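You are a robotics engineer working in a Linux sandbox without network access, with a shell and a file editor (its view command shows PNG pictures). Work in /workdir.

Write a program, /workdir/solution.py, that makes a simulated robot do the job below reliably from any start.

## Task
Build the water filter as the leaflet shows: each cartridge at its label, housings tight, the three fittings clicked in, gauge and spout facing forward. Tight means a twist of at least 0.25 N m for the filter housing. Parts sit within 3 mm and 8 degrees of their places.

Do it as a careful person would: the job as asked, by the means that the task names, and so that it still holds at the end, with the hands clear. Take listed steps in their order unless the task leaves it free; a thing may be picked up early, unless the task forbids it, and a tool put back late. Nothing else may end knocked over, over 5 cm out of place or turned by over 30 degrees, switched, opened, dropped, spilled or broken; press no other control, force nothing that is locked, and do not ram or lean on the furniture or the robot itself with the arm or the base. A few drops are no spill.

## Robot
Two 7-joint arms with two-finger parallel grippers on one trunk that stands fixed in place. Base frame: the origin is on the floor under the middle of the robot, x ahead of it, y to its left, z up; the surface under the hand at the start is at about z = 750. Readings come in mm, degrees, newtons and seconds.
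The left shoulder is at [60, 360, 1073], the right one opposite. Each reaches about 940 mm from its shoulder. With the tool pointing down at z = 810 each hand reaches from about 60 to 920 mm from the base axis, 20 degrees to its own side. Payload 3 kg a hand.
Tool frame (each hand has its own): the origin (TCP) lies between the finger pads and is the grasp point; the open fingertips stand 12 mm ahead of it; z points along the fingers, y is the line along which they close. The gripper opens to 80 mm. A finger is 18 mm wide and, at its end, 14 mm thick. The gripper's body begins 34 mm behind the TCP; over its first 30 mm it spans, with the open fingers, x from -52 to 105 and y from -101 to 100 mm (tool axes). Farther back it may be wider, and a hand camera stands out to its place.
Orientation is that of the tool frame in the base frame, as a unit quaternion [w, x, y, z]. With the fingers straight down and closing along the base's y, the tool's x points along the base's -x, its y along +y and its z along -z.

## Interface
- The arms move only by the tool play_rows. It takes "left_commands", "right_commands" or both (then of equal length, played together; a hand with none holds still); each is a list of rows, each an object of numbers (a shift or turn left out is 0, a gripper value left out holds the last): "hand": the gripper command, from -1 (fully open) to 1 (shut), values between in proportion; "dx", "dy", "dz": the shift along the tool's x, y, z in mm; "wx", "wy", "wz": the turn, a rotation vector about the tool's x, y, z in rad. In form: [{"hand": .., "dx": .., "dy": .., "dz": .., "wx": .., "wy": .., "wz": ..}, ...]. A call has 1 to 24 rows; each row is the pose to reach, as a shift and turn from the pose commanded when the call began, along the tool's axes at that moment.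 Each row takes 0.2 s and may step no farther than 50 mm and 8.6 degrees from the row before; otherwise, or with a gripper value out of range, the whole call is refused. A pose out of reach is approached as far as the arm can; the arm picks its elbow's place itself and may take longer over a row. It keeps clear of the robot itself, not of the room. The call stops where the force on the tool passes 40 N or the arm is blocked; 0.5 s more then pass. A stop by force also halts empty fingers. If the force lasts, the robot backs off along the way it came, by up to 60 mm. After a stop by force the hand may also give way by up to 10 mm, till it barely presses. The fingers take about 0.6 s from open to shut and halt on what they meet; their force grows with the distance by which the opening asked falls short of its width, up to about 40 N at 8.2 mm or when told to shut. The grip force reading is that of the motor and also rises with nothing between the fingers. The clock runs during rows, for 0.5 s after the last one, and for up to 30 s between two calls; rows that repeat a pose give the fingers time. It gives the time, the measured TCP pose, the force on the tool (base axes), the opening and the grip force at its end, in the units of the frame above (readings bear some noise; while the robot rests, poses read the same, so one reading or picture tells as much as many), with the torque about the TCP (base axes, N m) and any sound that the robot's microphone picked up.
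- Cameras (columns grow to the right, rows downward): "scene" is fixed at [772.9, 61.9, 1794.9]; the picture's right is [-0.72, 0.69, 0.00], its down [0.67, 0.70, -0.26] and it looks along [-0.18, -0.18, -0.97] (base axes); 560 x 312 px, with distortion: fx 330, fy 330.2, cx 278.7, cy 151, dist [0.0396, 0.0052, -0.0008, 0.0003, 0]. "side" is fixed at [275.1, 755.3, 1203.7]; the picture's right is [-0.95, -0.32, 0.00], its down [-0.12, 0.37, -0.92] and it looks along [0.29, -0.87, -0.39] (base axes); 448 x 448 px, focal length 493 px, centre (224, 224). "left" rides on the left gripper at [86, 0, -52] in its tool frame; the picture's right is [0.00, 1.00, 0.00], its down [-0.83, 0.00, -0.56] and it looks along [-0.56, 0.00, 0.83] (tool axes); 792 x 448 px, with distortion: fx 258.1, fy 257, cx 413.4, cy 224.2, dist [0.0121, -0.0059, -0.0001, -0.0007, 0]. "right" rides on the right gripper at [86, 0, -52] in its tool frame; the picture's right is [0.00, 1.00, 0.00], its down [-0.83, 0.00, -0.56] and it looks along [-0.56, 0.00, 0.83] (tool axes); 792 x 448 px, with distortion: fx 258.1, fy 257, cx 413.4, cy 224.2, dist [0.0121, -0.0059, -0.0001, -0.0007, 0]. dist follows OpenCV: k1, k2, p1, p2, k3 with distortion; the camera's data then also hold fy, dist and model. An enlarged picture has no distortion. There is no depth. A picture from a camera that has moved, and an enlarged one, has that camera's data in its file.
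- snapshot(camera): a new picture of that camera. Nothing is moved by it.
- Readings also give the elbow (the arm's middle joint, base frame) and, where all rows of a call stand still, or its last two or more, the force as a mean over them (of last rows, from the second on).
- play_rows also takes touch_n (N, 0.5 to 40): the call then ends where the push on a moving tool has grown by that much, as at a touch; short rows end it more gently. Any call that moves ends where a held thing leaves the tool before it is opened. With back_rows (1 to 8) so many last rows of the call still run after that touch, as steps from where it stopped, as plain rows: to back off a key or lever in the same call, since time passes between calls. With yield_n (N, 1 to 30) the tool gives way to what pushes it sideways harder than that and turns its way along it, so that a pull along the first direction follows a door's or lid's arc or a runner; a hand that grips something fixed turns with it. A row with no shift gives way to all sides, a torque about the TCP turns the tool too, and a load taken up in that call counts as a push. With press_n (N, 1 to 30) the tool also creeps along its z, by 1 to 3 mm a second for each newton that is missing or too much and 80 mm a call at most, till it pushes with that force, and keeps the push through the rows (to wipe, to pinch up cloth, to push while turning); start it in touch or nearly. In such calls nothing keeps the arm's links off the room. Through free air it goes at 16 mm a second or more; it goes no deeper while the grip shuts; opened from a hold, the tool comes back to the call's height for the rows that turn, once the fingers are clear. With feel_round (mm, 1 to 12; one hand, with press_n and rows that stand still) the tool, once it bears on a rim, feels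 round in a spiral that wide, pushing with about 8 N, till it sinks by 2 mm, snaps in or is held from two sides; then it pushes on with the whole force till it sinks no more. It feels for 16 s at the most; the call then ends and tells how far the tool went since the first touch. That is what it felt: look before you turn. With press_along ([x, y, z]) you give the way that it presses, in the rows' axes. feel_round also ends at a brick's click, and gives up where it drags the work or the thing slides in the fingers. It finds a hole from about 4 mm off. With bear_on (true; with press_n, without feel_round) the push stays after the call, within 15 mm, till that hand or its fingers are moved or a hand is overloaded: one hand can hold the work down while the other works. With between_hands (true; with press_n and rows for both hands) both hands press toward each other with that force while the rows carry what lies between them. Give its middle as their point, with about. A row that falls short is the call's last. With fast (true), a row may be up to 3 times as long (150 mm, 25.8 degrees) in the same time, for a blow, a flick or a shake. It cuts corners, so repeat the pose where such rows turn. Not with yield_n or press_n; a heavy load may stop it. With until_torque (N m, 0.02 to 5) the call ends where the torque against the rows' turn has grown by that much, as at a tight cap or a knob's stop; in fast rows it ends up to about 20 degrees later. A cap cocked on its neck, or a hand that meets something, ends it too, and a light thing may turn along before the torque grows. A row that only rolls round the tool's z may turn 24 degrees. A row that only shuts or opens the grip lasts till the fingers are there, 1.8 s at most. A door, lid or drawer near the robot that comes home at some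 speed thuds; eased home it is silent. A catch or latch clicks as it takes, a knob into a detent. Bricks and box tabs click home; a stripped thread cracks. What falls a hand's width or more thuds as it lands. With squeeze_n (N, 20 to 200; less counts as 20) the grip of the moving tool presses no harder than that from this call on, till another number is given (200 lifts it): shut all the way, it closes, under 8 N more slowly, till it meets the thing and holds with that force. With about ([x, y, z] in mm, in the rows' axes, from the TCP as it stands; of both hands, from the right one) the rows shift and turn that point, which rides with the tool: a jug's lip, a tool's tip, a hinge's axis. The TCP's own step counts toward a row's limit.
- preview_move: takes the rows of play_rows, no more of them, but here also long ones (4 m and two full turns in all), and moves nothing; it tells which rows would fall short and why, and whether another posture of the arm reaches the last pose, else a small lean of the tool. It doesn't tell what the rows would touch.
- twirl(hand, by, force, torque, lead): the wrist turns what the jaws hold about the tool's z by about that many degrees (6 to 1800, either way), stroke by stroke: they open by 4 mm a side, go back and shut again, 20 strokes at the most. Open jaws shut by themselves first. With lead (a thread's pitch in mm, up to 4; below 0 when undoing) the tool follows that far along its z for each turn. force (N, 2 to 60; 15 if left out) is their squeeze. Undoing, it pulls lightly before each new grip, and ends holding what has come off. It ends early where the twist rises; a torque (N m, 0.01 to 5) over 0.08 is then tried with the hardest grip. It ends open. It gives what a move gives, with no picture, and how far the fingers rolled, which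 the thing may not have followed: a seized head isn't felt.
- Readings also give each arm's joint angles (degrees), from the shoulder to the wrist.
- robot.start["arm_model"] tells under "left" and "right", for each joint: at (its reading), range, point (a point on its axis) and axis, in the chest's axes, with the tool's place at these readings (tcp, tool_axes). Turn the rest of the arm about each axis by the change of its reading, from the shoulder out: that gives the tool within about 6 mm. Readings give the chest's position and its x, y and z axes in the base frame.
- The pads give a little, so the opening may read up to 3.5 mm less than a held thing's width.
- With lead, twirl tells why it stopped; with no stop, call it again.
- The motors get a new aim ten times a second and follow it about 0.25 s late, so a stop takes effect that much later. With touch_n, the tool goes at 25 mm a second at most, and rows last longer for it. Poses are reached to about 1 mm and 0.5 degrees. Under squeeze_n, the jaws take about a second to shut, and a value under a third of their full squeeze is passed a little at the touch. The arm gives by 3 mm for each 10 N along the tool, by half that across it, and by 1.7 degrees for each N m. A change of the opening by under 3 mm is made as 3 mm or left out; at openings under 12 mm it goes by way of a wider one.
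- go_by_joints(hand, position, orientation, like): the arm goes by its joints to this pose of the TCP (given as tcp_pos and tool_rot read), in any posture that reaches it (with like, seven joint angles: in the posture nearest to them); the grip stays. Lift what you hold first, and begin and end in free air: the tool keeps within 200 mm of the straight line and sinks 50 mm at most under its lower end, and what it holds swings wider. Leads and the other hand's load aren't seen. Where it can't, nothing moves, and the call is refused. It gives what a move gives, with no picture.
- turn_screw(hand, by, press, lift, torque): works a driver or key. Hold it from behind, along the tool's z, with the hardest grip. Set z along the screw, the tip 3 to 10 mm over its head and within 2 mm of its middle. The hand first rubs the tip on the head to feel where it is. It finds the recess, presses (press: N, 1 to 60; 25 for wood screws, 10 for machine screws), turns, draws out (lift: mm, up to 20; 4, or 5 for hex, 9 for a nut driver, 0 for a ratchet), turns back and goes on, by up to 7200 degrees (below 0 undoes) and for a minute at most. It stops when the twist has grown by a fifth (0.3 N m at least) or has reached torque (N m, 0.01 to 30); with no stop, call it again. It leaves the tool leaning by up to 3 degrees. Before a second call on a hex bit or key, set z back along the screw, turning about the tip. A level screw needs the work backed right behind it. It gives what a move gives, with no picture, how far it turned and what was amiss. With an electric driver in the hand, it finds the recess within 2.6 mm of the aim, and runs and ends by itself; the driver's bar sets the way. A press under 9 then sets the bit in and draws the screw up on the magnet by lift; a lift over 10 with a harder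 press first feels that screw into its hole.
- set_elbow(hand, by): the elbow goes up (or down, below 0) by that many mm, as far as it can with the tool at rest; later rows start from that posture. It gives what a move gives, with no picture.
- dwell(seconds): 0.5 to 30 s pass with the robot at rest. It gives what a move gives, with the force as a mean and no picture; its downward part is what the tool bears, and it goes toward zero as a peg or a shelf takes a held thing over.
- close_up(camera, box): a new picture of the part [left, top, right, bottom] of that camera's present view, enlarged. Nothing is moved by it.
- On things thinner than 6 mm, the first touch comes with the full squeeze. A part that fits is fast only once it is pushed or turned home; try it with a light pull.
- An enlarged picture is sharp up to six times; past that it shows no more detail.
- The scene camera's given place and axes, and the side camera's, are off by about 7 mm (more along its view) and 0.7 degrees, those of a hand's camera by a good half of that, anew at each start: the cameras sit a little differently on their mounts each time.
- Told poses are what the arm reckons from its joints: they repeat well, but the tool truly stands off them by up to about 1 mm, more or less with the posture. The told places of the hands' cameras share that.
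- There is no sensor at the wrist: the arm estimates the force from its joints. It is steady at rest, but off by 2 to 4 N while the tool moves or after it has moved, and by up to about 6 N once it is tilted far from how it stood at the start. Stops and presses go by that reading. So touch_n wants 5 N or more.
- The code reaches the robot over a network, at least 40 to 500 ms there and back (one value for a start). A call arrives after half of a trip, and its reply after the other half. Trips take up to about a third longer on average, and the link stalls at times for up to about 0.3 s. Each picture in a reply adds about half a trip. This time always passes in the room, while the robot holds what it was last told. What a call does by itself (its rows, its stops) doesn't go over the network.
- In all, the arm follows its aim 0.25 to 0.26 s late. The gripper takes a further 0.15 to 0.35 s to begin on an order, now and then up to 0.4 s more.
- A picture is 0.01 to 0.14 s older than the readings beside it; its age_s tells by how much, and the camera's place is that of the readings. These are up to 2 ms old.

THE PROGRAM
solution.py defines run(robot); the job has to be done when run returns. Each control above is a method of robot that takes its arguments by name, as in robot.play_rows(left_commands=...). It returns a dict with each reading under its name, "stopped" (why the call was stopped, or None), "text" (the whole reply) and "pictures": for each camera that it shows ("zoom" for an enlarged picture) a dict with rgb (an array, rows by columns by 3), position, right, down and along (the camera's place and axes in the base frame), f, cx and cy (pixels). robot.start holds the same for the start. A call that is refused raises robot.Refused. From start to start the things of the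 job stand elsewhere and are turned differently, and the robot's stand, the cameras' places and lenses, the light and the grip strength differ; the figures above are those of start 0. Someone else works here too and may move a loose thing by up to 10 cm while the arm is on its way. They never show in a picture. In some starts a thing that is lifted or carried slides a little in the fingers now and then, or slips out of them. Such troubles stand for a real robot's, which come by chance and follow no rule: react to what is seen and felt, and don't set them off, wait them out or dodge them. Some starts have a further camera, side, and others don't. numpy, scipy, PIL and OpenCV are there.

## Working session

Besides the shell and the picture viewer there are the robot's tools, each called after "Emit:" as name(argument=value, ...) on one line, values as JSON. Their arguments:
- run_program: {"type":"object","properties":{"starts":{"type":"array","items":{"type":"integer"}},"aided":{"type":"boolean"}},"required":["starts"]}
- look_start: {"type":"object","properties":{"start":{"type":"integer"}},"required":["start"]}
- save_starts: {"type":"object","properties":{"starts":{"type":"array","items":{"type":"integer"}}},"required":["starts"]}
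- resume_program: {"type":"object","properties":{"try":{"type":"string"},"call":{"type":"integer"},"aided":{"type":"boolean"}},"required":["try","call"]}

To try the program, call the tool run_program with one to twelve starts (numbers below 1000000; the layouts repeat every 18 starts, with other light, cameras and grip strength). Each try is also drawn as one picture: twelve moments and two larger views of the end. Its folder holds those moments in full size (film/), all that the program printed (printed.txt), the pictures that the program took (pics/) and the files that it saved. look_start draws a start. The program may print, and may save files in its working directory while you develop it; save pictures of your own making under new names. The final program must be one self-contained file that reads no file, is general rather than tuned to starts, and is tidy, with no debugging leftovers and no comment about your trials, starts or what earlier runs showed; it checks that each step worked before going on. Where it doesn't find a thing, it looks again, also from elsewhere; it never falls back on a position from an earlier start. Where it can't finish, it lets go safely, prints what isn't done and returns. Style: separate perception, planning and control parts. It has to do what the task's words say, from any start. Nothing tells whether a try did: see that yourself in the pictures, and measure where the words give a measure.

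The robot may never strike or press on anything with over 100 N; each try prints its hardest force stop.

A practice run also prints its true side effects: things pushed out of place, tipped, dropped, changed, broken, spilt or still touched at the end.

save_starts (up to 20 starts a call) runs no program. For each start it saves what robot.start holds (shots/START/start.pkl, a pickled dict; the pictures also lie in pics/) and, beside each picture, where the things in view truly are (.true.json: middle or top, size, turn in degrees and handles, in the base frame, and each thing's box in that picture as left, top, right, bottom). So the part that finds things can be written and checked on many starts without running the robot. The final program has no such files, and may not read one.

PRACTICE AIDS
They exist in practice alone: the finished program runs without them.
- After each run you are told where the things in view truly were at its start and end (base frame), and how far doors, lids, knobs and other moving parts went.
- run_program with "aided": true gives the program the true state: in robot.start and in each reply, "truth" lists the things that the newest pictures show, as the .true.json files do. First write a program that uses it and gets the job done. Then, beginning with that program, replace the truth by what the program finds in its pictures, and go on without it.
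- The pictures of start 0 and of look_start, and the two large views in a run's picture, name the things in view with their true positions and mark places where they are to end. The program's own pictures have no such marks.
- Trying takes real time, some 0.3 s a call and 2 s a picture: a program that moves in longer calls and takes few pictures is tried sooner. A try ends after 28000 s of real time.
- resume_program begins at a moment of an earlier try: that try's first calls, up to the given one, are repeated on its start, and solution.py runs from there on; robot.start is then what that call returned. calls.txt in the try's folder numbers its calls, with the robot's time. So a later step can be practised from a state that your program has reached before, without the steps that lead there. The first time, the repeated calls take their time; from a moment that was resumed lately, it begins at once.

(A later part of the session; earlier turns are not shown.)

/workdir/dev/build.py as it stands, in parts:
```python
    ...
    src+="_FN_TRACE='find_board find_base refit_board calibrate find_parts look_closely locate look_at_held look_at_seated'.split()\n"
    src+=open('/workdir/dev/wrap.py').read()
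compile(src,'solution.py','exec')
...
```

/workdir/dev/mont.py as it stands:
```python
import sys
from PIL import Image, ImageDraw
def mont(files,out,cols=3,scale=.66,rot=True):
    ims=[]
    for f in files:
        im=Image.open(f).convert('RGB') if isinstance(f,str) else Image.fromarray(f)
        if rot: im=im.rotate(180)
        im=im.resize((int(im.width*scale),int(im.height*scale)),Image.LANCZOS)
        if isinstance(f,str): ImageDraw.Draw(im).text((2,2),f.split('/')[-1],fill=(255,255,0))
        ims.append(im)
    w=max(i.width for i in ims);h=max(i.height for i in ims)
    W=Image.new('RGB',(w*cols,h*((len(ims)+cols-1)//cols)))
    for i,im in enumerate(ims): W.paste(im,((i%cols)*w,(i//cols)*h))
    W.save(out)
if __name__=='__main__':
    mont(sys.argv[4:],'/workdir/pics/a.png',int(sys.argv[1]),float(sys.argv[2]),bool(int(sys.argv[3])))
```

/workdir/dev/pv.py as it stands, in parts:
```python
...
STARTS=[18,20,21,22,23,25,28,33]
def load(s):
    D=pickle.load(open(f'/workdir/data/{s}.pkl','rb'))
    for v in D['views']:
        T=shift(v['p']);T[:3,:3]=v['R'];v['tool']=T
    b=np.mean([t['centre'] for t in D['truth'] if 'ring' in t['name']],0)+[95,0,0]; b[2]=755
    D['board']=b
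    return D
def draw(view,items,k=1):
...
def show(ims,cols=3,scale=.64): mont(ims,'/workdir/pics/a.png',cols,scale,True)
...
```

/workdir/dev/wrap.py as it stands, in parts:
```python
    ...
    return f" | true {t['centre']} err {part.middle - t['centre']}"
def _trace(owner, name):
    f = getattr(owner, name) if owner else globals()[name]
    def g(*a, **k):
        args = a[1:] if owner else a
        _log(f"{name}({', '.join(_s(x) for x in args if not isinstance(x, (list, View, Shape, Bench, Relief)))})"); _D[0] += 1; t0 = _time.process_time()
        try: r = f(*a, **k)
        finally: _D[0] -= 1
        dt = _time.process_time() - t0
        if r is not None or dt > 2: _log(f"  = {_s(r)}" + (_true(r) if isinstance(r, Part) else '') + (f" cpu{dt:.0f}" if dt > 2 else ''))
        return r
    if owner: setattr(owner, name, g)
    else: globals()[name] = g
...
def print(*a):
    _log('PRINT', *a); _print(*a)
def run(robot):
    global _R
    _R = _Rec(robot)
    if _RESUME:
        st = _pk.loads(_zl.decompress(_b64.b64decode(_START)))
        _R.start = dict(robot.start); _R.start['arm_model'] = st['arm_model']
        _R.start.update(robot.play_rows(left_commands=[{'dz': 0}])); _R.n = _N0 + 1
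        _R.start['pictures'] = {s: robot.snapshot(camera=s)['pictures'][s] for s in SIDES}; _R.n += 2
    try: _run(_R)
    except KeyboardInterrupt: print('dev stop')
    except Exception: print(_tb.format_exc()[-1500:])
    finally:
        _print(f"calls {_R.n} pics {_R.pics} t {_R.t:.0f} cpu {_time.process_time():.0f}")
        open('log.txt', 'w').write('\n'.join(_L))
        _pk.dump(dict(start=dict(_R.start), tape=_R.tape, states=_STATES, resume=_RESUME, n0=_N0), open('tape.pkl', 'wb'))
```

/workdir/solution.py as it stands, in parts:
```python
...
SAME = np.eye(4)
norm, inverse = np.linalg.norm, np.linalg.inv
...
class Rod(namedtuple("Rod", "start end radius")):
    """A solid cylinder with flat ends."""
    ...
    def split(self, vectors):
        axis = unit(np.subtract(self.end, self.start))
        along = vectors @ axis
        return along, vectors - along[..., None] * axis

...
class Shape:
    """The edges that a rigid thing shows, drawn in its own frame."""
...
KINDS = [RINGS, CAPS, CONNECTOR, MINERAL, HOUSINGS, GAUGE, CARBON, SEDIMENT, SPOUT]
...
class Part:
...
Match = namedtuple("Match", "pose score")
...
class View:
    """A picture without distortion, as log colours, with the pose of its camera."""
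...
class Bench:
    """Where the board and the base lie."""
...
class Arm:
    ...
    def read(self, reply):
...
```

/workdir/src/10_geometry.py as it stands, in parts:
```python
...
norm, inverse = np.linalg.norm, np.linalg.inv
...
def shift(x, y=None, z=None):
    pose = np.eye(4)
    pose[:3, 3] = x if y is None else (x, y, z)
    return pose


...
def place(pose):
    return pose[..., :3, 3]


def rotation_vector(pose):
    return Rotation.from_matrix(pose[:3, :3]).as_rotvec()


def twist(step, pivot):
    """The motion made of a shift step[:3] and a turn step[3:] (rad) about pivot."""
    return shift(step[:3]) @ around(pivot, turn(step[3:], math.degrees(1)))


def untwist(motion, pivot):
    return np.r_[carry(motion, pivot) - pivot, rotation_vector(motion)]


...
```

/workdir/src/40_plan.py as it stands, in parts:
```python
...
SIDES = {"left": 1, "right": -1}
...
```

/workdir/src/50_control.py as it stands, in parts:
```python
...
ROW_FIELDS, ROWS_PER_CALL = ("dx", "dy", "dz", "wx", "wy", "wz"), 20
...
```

```bash
cd /workdir/dev && cat > e2.py <<'EOF'
from pv import *
T=pickle.load(open(glob.glob(f'/workdir/runs/{sys.argv[1]}*/tape.pkl')[0],'rb'))
def pose(r,s):
    P=shift(np.array(r[s+'_tcp_pos']));P[:3,:3]=Rotation.from_quat(np.roll(r[s+'_tool_rot'],-1)).as_matrix();return P
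def cam(p):
    P=shift(p['position']);P[:3,:3]=Rotation.from_matrix(np.array([p['right'],p['down'],p['along']]).T).as_matrix();return P
cmd={s:pose(T['start'],s) for s in SIDES};last=dict(cmd)
mount={s:inverse(cmd[s])@cam(T['start']['pictures'][s]) for s in SIDES}
print({k:v for k,v in T['start']['pictures']['left'].items() if k!='rgb'})
def d(a,b):
    e=untwist(a@inverse(b),place(b)); return np.r_[e[:3],np.degrees(e[3:])]
for n,(name,k,r) in enumerate(T['tape'],1):
    if name=='play_rows':
        s='left' if 'left_commands' in k else 'right'
        row=k[s+'_commands'][-1]; v=np.array([row.get(a,0) for a in ROW_FIELDS],float)
        cmd[s]=cmd[s]@twist(v,0*Z); last[s]=pose(r,s)
        if r['stopped']: cmd[s]=last[s]; print('reset',s,r['stopped'][60:260])
    elif r['pictures']:
        s=k['camera'];p=list(r['pictures'].values())[0]
        t=cam(p)@inverse(mount[s])
        print(n,name[:4],s[0],'cam-read',d(t,last[s]),'cam-cmd',d(t,cmd[s]))
print({k:v for k,v in p.items() if k!='rgb'})
EOF
python e2.py 019 | cut -c1-330; grep -n -i -B3 -A3 "force stop\|40 N\|passed" ../runs/019_start1/log.txt | head; sed -n '405,460p' ../runs/019_start1/log.txt | cut -c1-200
```

```text
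{'position': array([ 473.6,  149.4, 1123.2]), 'right': array([-0.,  1., -0.]), 'down': array([0.83, 0.  , 0.56]), 'along': array([ 0.56, -0.  , -0.83]), 'f': 258.1, 'cx': 413.4, 'cy': 224.2, 'fy': 257.0, 'dist': array([ 0.01, -0.01, -0.  , -0.  ,  0.  ]), 'model': 'radial', 'age_s': 0.024}
1 snap l cam-read [ 0.13 -0.03  0.14  0.01 -0.03 -0.02] cam-cmd [ 0.13 -0.03  0.14  0.01 -0.03 -0.02]
2 snap r cam-read [-0.01 -0.13 -0.12  0.01  0.01 -0.02] cam-cmd [-0.01 -0.13 -0.12  0.01  0.01 -0.02]
5 clos l cam-read [ 2.11  0.17 -0.56 -0.13  0.04 -0.02] cam-cmd [ 1.98  0.1   0.04  0.11  0.12 -0.29]
7 clos l cam-read [ 0.05  0.32 -0.16 -0.04  0.02 -0.13] cam-cmd [-0.2   0.08 -0.06 -0.13  0.13 -0.01]
9 clos l cam-read [ 0.22 -1.52 -0.05  0.06  0.05 -0.11] cam-cmd [ 0.23 -1.43 -0.25  0.06  0.23 -0.1 ]
11 clos l cam-read [ 0.76  0.68 -0.29 -0.02  0.04  0.13] cam-cmd [ 0.51  0.85  0.34  0.02 -0.21 -0.22]
13 clos l cam-read [ 0.01 -0.78 -0.7  -0.05  0.01  0.02] cam-cmd [-0.35 -0.08 -0.29  0.1   0.12 -0.18]
15 snap l cam-read [ 0.17 -0.64  0.69 -0.04  0.04  0.06] cam-cmd [-0.23 -0.09 -0.13 -0.13 -0.08 -0.02]
17 snap l cam-read [ 0.32  0.3  -0.06  0.12 -0.03 -0.01] cam-cmd [-0.36  0.92 -0.15 -0.07 -0.14  0.03]
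19 snap l cam-read [ 0.21 -0.37 -0.95 -0.08 -0.02  0.03] cam-cmd [ 0.47  0.23 -0.25 -0.05 -0.02  0.07]
22 clos r cam-read [ 0.01 -1.21  0.14  0.21 -0.08 -0.1 ] cam-cmd [ 1.08  0.08  0.24  0.02  0.05 -0.07]
24 clos r cam-read [-0.64 -0.04  0.01 -0.01  0.11  0.06] cam-cmd [-0.4   0.45  0.71 -0.19  0.12  0.02]
26 clos r cam-read [-1.55 -0.47 -0.65 -0.01  0.11 -0.18] cam-cmd [-1.14 -0.19 -0.14  0.05  0.05  0.07]
28 clos r cam-read [ 0.01  0.06  0.04 -0.06  0.11  0.05] cam-cmd [ 0.3  -0.15  0.73 -0.03 -0.32  0.09]
30 clos r cam-read [-0.26 -0.01 -0.81 -0.04  0.02  0.04] cam-cmd [-0.64 -0.17 -0.47 -0.1   0.17  0.12]
32 snap r cam-read [-0.05 -1.14 -0.72 -0.18  0.08 -0.06] cam-cmd [-0.01 -0.87 -0.28  0.11 -0.23 -0.2 ]
34 snap r cam-read [ 0.03  0.25 -0.33 -0.    0.06 -0.  ] cam-cmd [ 0.4   0.38  0.16  0.05 -0.03 -0.25]
40 clos l cam-read [ 0.55  0.67 -0.46 -0.05 -0.03 -0.01] cam-cmd [ 0.34  0.3  -0.65  0.08  0.25 -0.12]
58 clos l cam-read [ 1.01 -1.49 -0.02 -0.02  0.12  0.02] cam-cmd [ 0.64 -1.31 -0.31  0.01  0.14  0.2 ]
59 clos l cam-read [ 0.99 -1.6  -0.02 -0.03  0.12  0.04] cam-cmd [ 0.61 -1.42 -0.31  0.01  0.14  0.22]
reset left by as much as was asked; the commanded pose now lies on the row's line, as far along as the tool got
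reset left by as much as was asked; the commanded pose now lies on the row's line, as far along as the tool got
80 clos l cam-read [ 1.27 -1.85  0.37 -0.11  0.05  0.05] cam-cmd [ 0.53 -1.36 -0.04 -0.23  0.27 -0.11]
81 clos l cam-read [ 1.36 -1.84  0.38 -0.1   0.06  0.05] cam-cmd [ 0.62 -1.35 -0.03 -0.23  0.29 -0.11]
95 clos r cam-read [-0.32  0.08 -0.47 -0.03  0.14  0.01] cam-cmd [ 0.3   0.22 -0.67 -0.08  0.04  0.12]
111 clos r cam-read [-0.41 -0.71 -0.24 -0.04 -0.08  0.16] cam-cmd [ 1.07 -1.71 -0.29 -0.2  -0.21  0.06]
112 clos r cam-read [-0.42 -0.93 -0.33 -0.05 -0.09  0.22] cam-cmd [ 1.06 -1.93 -0.38 -0.21 -0.22  0.12]
129 clos r cam-read [-0.58 -1.59  0.26  0.01 -0.    0.1 ] cam-cmd [ 0.74 -2.61  0.27 -0.13  0.28 -0.08]
130 clos r cam-read [-0.37 -1.29  0.16  0.01  0.01  0.12] cam-cmd [ 0.96 -2.32  0.18 -0.13  0.29 -0.06]
135 clos r cam-read [ 0.3   0.25 -0.18 -0.   -0.02  0.04] cam-cmd [ 0.89 -0.74 -0.08 -0.15 -0.05 -0.13]
reset right its limit at 40 N (the readings are from after the stop); the commanded pose is now the measured one
149 clos r cam-read [-0.93 -1.44 -0.15 -0.04  0.07 -0.  ] cam-cmd [-1.03 -1.14 -0.44 -0.13  0.16 -0.39]
150 clos r cam-read [-1.18 -1.97 -0.23 -0.07  0.07  0.34] cam-cmd [-1.28 -1.68 -0.52 -0.16  0.15 -0.04]
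reset right  by as much as was asked; the commanded pose now lies on the row's line, as far along as the tool got
reset right  by as much as was asked; the commanded pose now lies on the row's line, as far along as the tool got
170 clos r cam-read [-0.73 -1.49  0.51  0.04  0.1   0.09] cam-cmd [-1.08 -1.19 -0.55  0.04  0.1   0.09]
171 clos r cam-read [-0.73 -1.41  0.43  0.03  0.11  0.1 ] cam-cmd [-1.09 -1.1  -0.63  0.03  0.11  0.1 ]
195 clos l cam-read [ 0.44  0.23 -0.05 -0.08 -0.06  0.06] cam-cmd [ 0.22  1.41 -0.29  0.03 -0.09  0.22]
212 clos l cam-read [ 1.03  0.32 -0.47 -0.06  0.13 -0.07] cam-cmd [ 1.41  1.07  0.39 -0.4   0.06  0.38]
213 clos l cam-read [ 1.09  0.26 -0.45 -0.04  0.1  -0.03] cam-cmd [ 1.47  1.01  0.41 -0.38  0.03  0.41]
reset left by as much as was asked; the commanded pose now lies on the row's line, as far along as the tool got
225 clos l cam-read [ 0.8   0.22 -0.25 -0.08  0.08 -0.01] cam-cmd [ 0.32  0.86 -0.86  0.11  0.51 -0.  ]
226 clos l cam-read [ 0.78  0.1  -0.24 -0.09  0.07 -0.03] cam-cmd [ 0.29  0.73 -0.85  0.11  0.5  -0.02]
{'position': array([582.7,  87.4, 933.2]), 'right': array([ 0.76,  0.65, -0.01]), 'down': array([ 0.37, -0.42,  0.83]), 'along': array([ 0.54, -0.63, -0.56]), 'f': 576.0, 'cx': 391.8, 'cy': 306.3, 'age_s': 0.037}
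      = sediment[840.4, 93.5, 788.2] z[-0.0, 0.0, 1.0] yaw-0 s0.73 | true [840.0, 94.0, 788.0] err [ 0.4  -0.5   0.19]
    = [840.4 93.5 811.2 z[0.245, -0.09, -0.965] yaw160.0]
  pick_up(left, Move(sediment[840.4, 93.5, 788.2] z[-0.0, 0.0, 1.0] yaw-0 s0.60 left cost2.5 slant15 w39 pick[839.6 94.5 811.0 z[0.246, -0.082, -0.966] yaw159.9] drop[656.4 -0.8 857.1 z[0.224, -0.129,
    #196 t247 l 1r dx-1.39 dy0.51 dz0.38 wx0.01 wz-0.00  -> [834.5, 96.0, 890.0] F[-0.1, -1.1, 1.3] T[-0.01, 0.15, 0.04] w57.6 
    #197 t248 l 4r dx11.68 dy-0.35 dz43.12  -> [834.4, 94.9, 846.3] F[0.8, -0.4, 0.6] T[-0.08, 0.17, 0.07] w57.6 
    #198 t249 l 1r dx0.70 dy0.78 dz0.81 wx-0.01 wy0.00  -> [834.0, 95.9, 844.5] F[0.0, -0.3, 0.8] T[-0.12, 0.08, 0.05] w57.6 
    #199 t250 l 1r dx-0.46 dy-0.03 dz-0.73 wx0.01 wz0.01  -> [835.0, 96.1, 845.5] F[0.3, -1.0, 0.4] T[-0.02, 0.05, 0.07] w57.6 
    #200 t251 l 1r dx0.64 dy-0.56 dz0.01  -> [833.3, 95.6, 845.2] F[0.6, -0.6, 0.3] T[-0.04, 0.0, 0.07] w57.6 
    #201 t252 l 1r dx-0.82 dy0.50 dz0.10 wy0.01  -> [834.8, 95.7, 845.5] F[0.0, -0.2, 0.2] T[-0.04, -0.09, 0.09] w57.6 
    #202 t253 l 3r dx3.16 dy-0.03 dz9.69 wx-0.01 {'touch_n': 8} -> [833.8, 95.6, 834.3] F[0.5, -1.2, 2.0] T[0.07, 0.04, 0.03] w57.6 
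    #203 t254 l 5r dx-0.63 dy0.27 dz24.10 {'touch_n': 8} -> [840.5, 93.4, 812.0] F[-0.8, 0.2, 1.5] T[-0.04, -0.05, 0.16] w57.6 
    #204 t255 l 1r dx0.39 dy0.08 dz0.73  -> [840.6, 94.0, 811.1] F[-0.5, -0.2, 0.6] T[-0.09, -0.05, 0.15] w57.6 
    #205 t256 l 1r dx0.05 dy-0.52 dz-0.11 wy0.00 wz0.00  -> [840.2, 94.0, 810.9] F[0.1, -0.4, 0.8] T[-0.02, 0.01, 0.14] w57.6 
    #206 t257 l 1r dx-0.37 dy-0.39 dz-0.20 wz0.00  -> [840.4, 92.9, 811.3] F[0.0, -0.2, 1.4] T[-0.06, 0.05, 0.16] w57.6 
    #207 t258 l 1r dx0.28 dy0.58 dz0.04 wy-0.01 wz-0.01  -> [840.7, 94.5, 810.8] F[0.4, -0.1, 1.8] T[-0.03, 0.08, 0.19] w57.6 
    #208 t259 l 1r hand1.00  -> [840.4, 93.8, 811.7] F[0.5, -0.3, 0.8] T[0.02, 0.1, 0.12] w38.8 
    #209 t260 l 3r dx-5.29 dy-0.09 dz-19.29  -> [840.1, 93.5, 830.8] F[0.1, -1.1, -1.3] T[-0.05, -0.04, 0.08] w38.8 
  set_down(left, Move(sediment[840.4, 93.5, 788.2] z[-0.0, 0.0, 1.0] yaw-0 s0.60 left cost2.5 slant15 w39 pick[839.6 94.5 811.0 z[0.246, -0.082, -0.966] yaw159.9] drop[656.4 -0.8 857.1 z[0.224, -0.129
    sight_target(left, Move(sediment[840.4, 93.5, 788.2] z[-0.0, 0.0, 1.0] yaw-0 s0.60 left cost2.5 slant15 w39 pick[839.6 94.5 811.0 z[0.246, -0.082, -0.966] yaw159.9] drop[656.4 -0.8 857.1 z[0.224, 
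      park(right)
      #210 t262 l 4r dx-16.47 dy-0.27 dz-60.07  -> [840.4, 93.6, 894.5] F[-0.1, -1.0, -0.5] T[-0.02, 0.0, 0.06] w38.8 
      #211 t264 l 8r dx115.75 dy-163.37 dz-29.55 wx0.14 wy0.00 wz0.50  -> [672.4, -18.8, 892.9] F[0.7, 0.3, -0.2] T[-0.13, 0.13, 0.09] w38.8 
      #212 close_up pic34 {'camera': 'left', 'box': [166, 145, 666, 428]}
      look_at_held(sediment, [16.1 0.0 59.4 z[-0.262, -0.003, -0.965] yaw159.6])
        = [16.1 0.5 62.8 z[-0.372, -0.01, -0.928] yaw159.1] s0.53
      sight_base(left, ndarray)
        #213 close_up pic35 {'camera': 'left', 'box': [147, 0, 678, 300]}
        locate([656.4 -85.8 782.1 z[0.001, 0.0, 1.0] yaw0.0], ndarray, 0.50)
          = [657.9 -85.4 781.8 z[0.0, -0.001, 1.0] yaw0.1] s0.68
        = View
      = [657.7 -0.5 795.9 z[0.0, -0.001, 1.0] yaw-29.9]
    #214 t265 l 2r dx30.72 dy0.77 dz-8.38 wy-0.11 wz-0.00  -> [652.3, 5.8, 892.5] F[0.8, -1.7, 0.3] T[0.1, 0.09, 0.06] w38.8 
    #215 t266 l 1r dx3.88 dy0.25 dz9.60  -> [652.2, 5.5, 882.9] F[1.2, -1.1, 0.5] T[0.05, 0.17, 0.13] w38.8 
    #216 t267 l 1r dx0.51 dy0.44 dz0.61 wz-0.00  -> [652.7, 6.9, 881.2] F[1.2, -0.2, 0.1] T[0.01, 0.17, 0.14] w38.8 
    #217 t268 l 1r dx-0.80 dy-0.87 dz-0.69 wz0.01  -> [652.1, 5.3, 882.2] F[1.1, 0.1, -0.4] T[-0.07, 0.11, 0.01] w38.8 
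    #218 t269 l 1r dx0.33 dy0.64 dz-0.08  -> [652.4, 6.2, 882.1] F[0.7, -0.1, -0.2] T[-0.05, 0.09, 0.04] w38.8 
    #219 t270 l 1r dx-0.16 dy-0.17 dz0.02  -> [652.7, 6.3, 882.0] F[0.7, 0.6, 0.0] T[-0.04, 0.05, -0.04] w38.8 
    #220 t272 l 6r dx9.50 dy-0.03 dz24.05 wx-0.01 {'touch_n': 8} -> [653.3, 4.8, 858.5] F[3.0, -1.6, 1.2] T[-0.09, 0.06, 0.16] w38.8 STOP stopped in row 6 (left hand): the force 
  let_go(left)
    #221 t273 l 1r hand-0.45  -> [652.4, 5.4, 858.8] F[0.8, -0.5, 1.3] T[-0.09, 0.1, 0.14] w58.0 
    #222 t274 l 3r dz-25.00  -> [646.5, 12.8, 881.8] F[0.9, -0.3, 0.2] T[-0.1, -0.01, 0.09] w58.0 
    = sediment[658.9, -1.8, 832.3] z[-0.01, 0.0, 1.0] yaw-30 s1.00 | true [672.0, -18.0, 869.0] err [-13.11  16.23 -36.7 ]
  is_home(left, Goal, sediment[658.9, -1.8, 832.3] z[-0.01, 0.0, 1.0] yaw-30 s1.00)
    park(right)
    #223 t275 l 1r dx-4.35 dy-0.10 dz-10.83  -> [646.4, 13.0, 893.1] F[0.7, -0.7, -0.3] T[-0.03, 0.06, 0.12] w58.0 
    #224 t276 l 1r dx-9.00 dy-0.28 dz-21.92  -> [646.6, 12.6, 916.4] F[1.2, -0.6, 0.3] T[0.07, -0.03, 0.04] w58.0 
    sight_base(left, ndarray)
      #225 close_up pic36 {'camera': 'left', 'box': [159, 0, 645, 275]}
      locate([657.9 -85.4 781.8 z[0.0, -0.001, 1.0] yaw0.1], ndarray, 0.50)
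        = [657.9 -85.3 781.6 z[0.0, -0.002, 1.0] yaw0.2] s0.66
      = View
    #226 close_up pic37 {'camera': 'left', 'box': [239, 87, 591, 287]}
    look_at_seated(sediment, [657.7 -0.4 795.8 z[0.0, -0.002, 1.0] yaw0.2])
      = [658.3 -1.1 795.3 z[-0.003, 0.003, 1.0] yaw0.2] s0.62
    = True
PRINT #189 t228 sediment l sl15 c2.5 goal -> 4
```

```bash
cd /workdir/dev && cat > e3.py <<'EOF'
from pv import *
def cam(p):
    P=shift(p['position']);P[:3,:3]=Rotation.from_matrix(np.array([p['right'],p['down'],p['along']]).T).as_matrix();return P
for s in STARTS:
    D=load(s)
    for side in SIDES:
        A=[];B=[];Rm=[]
        for v in D['views']:
            if v['side']!=side: continue
            c=cam(v['pic']);T=v['tool']
            A.append(np.c_[T[:3,:3],np.eye(3)]);B.append(place(c)-place(T));Rm.append(np.degrees(rotation_vector(inverse(T)@c)))
        A=np.vstack(A);B=np.concatenate(B);x=np.linalg.lstsq(np.vstack([A,.05*np.eye(6)[3:]]),np.r_[B,0,0,0],rcond=None)[0]
        print(s,side[0],len(Rm),'mount',x[:3],'b',x[3:],'res',(A@x-B).reshape(-1,3).std(0),np.mean(Rm,0),np.std(Rm,0))
EOF
python e3.py; sed -n '296,312p' ../runs/019_start1/log.txt | cut -c1-200
```

```text
18 l 17 mount [ 86.26   0.15 -52.75] b [-0.91 -0.44 -0.36] res [0.25 0.32 0.27] [-26.79 -26.96  87.05] [0.11 0.09 0.07]
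18 r 12 mount [ 86.29  -0.03 -52.49] b [-0.03  0.77  0.2 ] res [0.26 0.27 0.28] [-26.74 -26.95  87.01] [0.11 0.11 0.08]
20 l 17 mount [ 86.28  -0.17 -51.95] b [ 0.88 -0.03  0.46] res [0.17 0.26 0.27] [-26.83 -26.94  87.08] [0.11 0.11 0.08]
20 r 12 mount [ 86.49   0.08 -51.29] b [-0.27 -0.64  1.58] res [0.17 0.21 0.24] [-26.77 -26.94  87.11] [0.11 0.08 0.08]
21 l 17 mount [ 86.31  -0.06 -51.98] b [-0.76 -1.12  0.59] res [0.18 0.15 0.33] [-26.76 -26.78  87.11] [0.05 0.07 0.08]
21 r 12 mount [ 86.23   0.11 -52.17] b [-0.66  0.72  0.9 ] res [0.18 0.33 0.32] [-26.74 -26.79  87.09] [0.07 0.08 0.06]
22 l 17 mount [ 86.24  -0.05 -52.33] b [-1.59 -0.45  0.3 ] res [0.15 0.19 0.17] [-26.84 -26.74  87.07] [0.07 0.05 0.05]
22 r 12 mount [ 86.66   0.18 -51.46] b [0.1  0.84 1.62] res [0.22 0.2  0.17] [-26.85 -26.76  87.07] [0.06 0.05 0.04]
23 l 17 mount [ 85.22   0.07 -50.59] b [ 0.52 -0.59  0.06] res [0.22 0.24 0.47] [-26.75 -26.75  87.07] [0.04 0.09 0.09]
23 r 12 mount [ 86.45   0.02 -52.01] b [-0.64 -0.29  0.75] res [0.15 0.16 0.23] [-26.8  -26.74  87.09] [0.05 0.05 0.05]
25 l 17 mount [ 86.29   0.04 -51.8 ] b [0.46 1.01 0.66] res [0.22 0.26 0.4 ] [-26.78 -26.87  87.09] [0.1  0.09 0.05]
25 r 12 mount [ 86.18   0.22 -51.43] b [ 0.45 -0.8   1.39] res [0.39 0.19 0.53] [-26.74 -26.79  87.1 ] [0.05 0.06 0.07]
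28 l 17 mount [ 86.3    0.14 -52.17] b [ 1.15 -0.62  0.45] res [0.2  0.22 0.47] [-26.81 -26.74  87.11] [0.06 0.07 0.08]
28 r 12 mount [ 86.16   0.08 -51.68] b [-0.85 -0.85  1.52] res [0.22 0.35 0.25] [-26.84 -26.74  87.07] [0.08 0.06 0.08]
33 l 16 mount [ 86.25  -0.28 -51.87] b [-1.49  0.65  0.74] res [0.17 0.25 0.44] [-26.8  -26.73  87.07] [0.09 0.09 0.08]
33 r 12 mount [ 86.18   0.   -52.27] b [0.25 0.59 0.58] res [0.14 0.23 0.25] [-26.85 -26.71  87.1 ] [0.09 0.09 0.08]
  pick_up(right, Move(ring[495.8, -170.8, 765.2] z[-0.0, 0.0, 1.0] yaw1 s0.74 right cost0.8 slant0 w4.5 pick[486.5 -145.8 776.6 z[-0.011, 0.002, -1.0] yaw-159.1] drop[647.5 -146.0 808.2 z[-0.001, -0.0
    #136 t189 r 1r dx0.07 dy0.13 wy-0.01  -> [487.3, -145.2, 855.9] F[1.0, 0.3, 0.9] T[0.05, 0.04, -0.05] w15.6 
    #137 t190 r 4r dx1.67 dy-0.60 dz45.05  -> [485.7, -147.4, 810.8] F[1.6, 0.5, 1.5] T[0.02, 0.05, 0.03] w15.6 
    #138 t191 r 1r dx-0.98 dy0.91 dz-0.04 wx-0.00 wy-0.01  -> [486.6, -145.7, 810.9] F[1.0, 0.6, 1.1] T[0.01, -0.05, 0.05] w15.6 
    #139 t192 r 1r dx0.47 dy-0.35 dz0.06  -> [485.9, -146.7, 810.7] F[1.3, 1.0, 0.7] T[-0.01, -0.03, 0.05] w15.6 
    #140 t193 r 1r dx-0.54 dy0.33 dz-0.13  -> [486.1, -146.2, 810.6] F[1.2, 1.4, 0.4] T[-0.08, -0.04, 0.06] w15.6 
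    #141 t194 r 2r dx-0.12 dy-0.07 dz9.76 {'touch_n': 8} -> [486.9, -145.5, 801.0] F[1.2, 1.8, 1.5] T[-0.16, 0.04, 0.18] w15.6 
    #142 t196 r 6r dx0.68 dy-0.31 dz27.66 wx-0.00 wy-0.01 {'touch_n': 8} -> [486.7, -146.1, 775.9] F[1.2, 1.0, 0.7] T[-0.02, 0.05, -0.04] w15.6 STOP stopped in row 6 (right hand): the force
    #143 t197 r 1r dx0.30 dy0.02 dz-0.70 wz0.01  -> [486.3, -146.5, 776.6] F[1.6, 1.0, 0.1] T[-0.09, 0.07, -0.01] w15.6 
    #144 t198 r 1r hand1.00  -> [486.3, -146.5, 776.6] F[1.5, 1.1, -0.1] T[-0.11, 0.08, 0.01] w4.8 
    #145 t199 r 3r dx-0.12 dy-0.02 dz-20.00  -> [486.0, -146.4, 796.6] F[1.1, 1.7, -1.0] T[-0.26, 0.13, -0.1] w4.4 
  set_down(right, Move(ring[495.8, -170.8, 765.2] z[-0.0, 0.0, 1.0] yaw1 s0.74 right cost0.8 slant0 w4.5 pick[486.5 -145.8 776.6 z[-0.011, 0.002, -1.0] yaw-159.1] drop[647.5 -146.0 808.2 z[-0.001, -0.
    sight_target(right, Move(ring[495.8, -170.8, 765.2] z[-0.0, 0.0, 1.0] yaw1 s0.74 right cost0.8 slant0 w4.5 pick[486.5 -145.8 776.6 z[-0.011, 0.002, -1.0] yaw-159.1] drop[647.5 -146.0 808.2 z[-0.00
      park(left)
      #146 t200 r 3r dx-0.29 dy-0.05 dz-48.91  -> [485.9, -146.1, 845.0] F[2.2, -0.2, -0.4] T[0.11, 0.13, 0.12] w4.4 
      #147 t205 r 20r dx-100.44 dy-86.42 dz0.17 wx-0.01 wz-2.57  -> [610.3, -191.0, 845.7] F[-0.1, 0.9, 1.9] T[-0.25, 0.04, -0.14] w4.4 
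      #148 t207 r 8r dx46.13 dy6.28 dz0.14 wz-0.90  -> [654.9, -206.4, 845.5] F[-0.4, 1.5, 0.7] T[-0.14, -0.04, -0.05] w4.4 
```

```bash
cd /workdir && python - <<'EOF'
import re
s=open('dev/wrap.py').read()
s=s.replace("""        dt = _time.process_time() - t0
""","""        dt = _time.process_time() - t0
        if not owner and name in _GRAB: _FITS.append(dict(name=name, n=_R.n, args=_lite(a), result=_lite(r), truth=_R.truth))
""")
s=s.replace("def _trace(owner","""_FITS = []; _GRAB = ('look_closely', 'look_at_held', 'look_at_seated', 'locate')
def _lite(v):
    if isinstance(v, View): return ('view', v._id, v.tool, v.camera, [tuple(b) for b in v.blockers])
    if isinstance(v, Kind): return ('kind', v.name)
    if isinstance(v, Part): return ('part', v.kind.name, v.pose.copy(), v.score)
    if isinstance(v, Rod): return ('rod', *v)
    if isinstance(v, Match): return ('match', *v)
    if isinstance(v, Bench): return ('bench', v.board, v.base)
    if isinstance(v, Shape): return ('shape', v.clear, v.chrome, v.fixed.astype('f4'), v.round.astype('f4'), [tuple(b) for b in v.solids])
    if isinstance(v, (list, tuple)): return [_lite(x) for x in v]
    return v
_vinit = View.__init__
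def _vinit2(s, *a, **k):
    _vinit(s, *a, **k); s._id = len(_R.tape) - 1
View.__init__ = _vinit2
def _trace(owner""",1)
s=s.replace("states=_STATES,","states=_STATES, fits=_FITS,")
open('dev/wrap.py','w').write(s)
EOF
cat > dev/rp.py <<'EOF'
"""replay RUN: run the run's own solution.py with the present wrapper against its tape (to make fits)"""
import sys,glob,pickle,cv2,os,numpy as np
d=glob.glob(f'/workdir/runs/{sys.argv[1]}*/')[0]
T=pickle.load(open(d+'tape.pkl','rb'))
class R:
    class Refused(Exception): pass
    start=T['start'];i=0
    def __getattr__(s,name):
        def call(**k):
            n,k0,r=T['tape'][s.i];s.i+=1
            assert n==name
            if isinstance(r,str): raise s.Refused(r)
            return dict(r,pictures={c:dict(p,rgb=cv2.imdecode(p['rgb'],1)) for c,p in r['pictures'].items()})
        return call
src=open(d+'solution.py').read().split('\n\n# ---- DEV WRAPPER')[0]+open('/workdir/dev/wrap.py').read()
os.chdir(d);g={'__name__':'sol'};import types;m=types.ModuleType('sol');sys.modules['sol']=m;exec(src,m.__dict__);m.run(R())
EOF
cat >> dev/pv.py <<'EOF'
KN={k.name:k for k in KINDS}
_T={}
def tape(run):
    if run not in _T: _T[run]=pickle.load(open(glob.glob(f'/workdir/runs/{run}*/tape.pkl')[0],'rb'))
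    return _T[run]
def full(v,T):
    if isinstance(v,list): return [full(x,T) for x in v]
    if not isinstance(v,tuple): return v
    if v[0]=='view':
        p=list(T['tape'][v[1]][2]['pictures'].values())[0]
        w=View(dict(p,rgb=cv2.imdecode(p['rgb'],1)),v[2],SAME,[Rod(*b) for b in v[4]]);w.camera=v[3];w.eye=place(v[3]);return w
    if v[0]=='kind': return KN[v[1]]
    if v[0]=='part': return Part(KN[v[1]],*v[2:])
    if v[0]=='rod': return Rod(*v[1:])
    if v[0]=='match': return Match(*v[1:])
    if v[0]=='bench': return Bench(*v[1:])
    if v[0]=='shape':
        s=Shape(v[1],v[2]);s.fixed,s.round,s.solids=v[3].astype(float),v[4].astype(float),[Rod(*b) for b in v[5]];return s
def fits(run,name=None,ns=None):
    T=tape(run)
    for f in T['fits']:
        if (name is None or f['name'] in name) and (ns is None or f['n'] in ns):
            yield types.SimpleNamespace(name=f['name'],n=f['n'],args=full(f['args'],T),result=full(f['result'],T),truth=f['truth'],run=run)
def true_mid(f,kind,near):
    c=[t for t in f.truth if {'cap':'end cap'}.get(kind.name,kind.name) in t['name']]
    return np.array(min(c,key=lambda t:norm(near-t['centre']))['centre']) if c else np.full(3,np.nan)
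def picture(f,before=False):
    a=f.args
    if f.name=='look_closely': return draw(a[1][0],[(a[0].kind.shape,a[0].pose if before else f.result.pose)])
    if f.name=='look_at_held': return draw(a[2],[(a[0].shape,a[2].tool@(a[1] if before else f.result.pose))])
    if f.name=='look_at_seated': return draw(a[2],[(a[0].shape,a[1] if before else f.result.pose)])
    if f.name=='locate': return draw(a[3],[(a[0],a[1] if before else f.result.pose)])
EOF
cat > dev/v.py <<'EOF'
"""v.py RUN cols scale n[b]...  : draw fits"""
from pv import *
ims=[]
for a in sys.argv[4:]:
    run,a=a.split(':') if ':' in a else (sys.argv[1],a)
    for f in fits(run,None,[int(a.rstrip('b'))]): ims.append(picture(f,a.endswith('b')))
show(ims,int(sys.argv[2]),float(sys.argv[3]))
EOF
cd dev && python rp.py 019 && python v.py 019 3 .64 212b 212 213 58 81 226
```

```text
#36 t53 ring l sl0 c0.6 goal -> 1
#89 t126 ring r sl0 c0.7 goal -> 2
#132 t181 ring r sl0 c0.8 goal -> 3
#189 t228 sediment l sl15 c2.5 goal -> 4
dev stop
calls 226 pics 37 t 276 cpu 44
```

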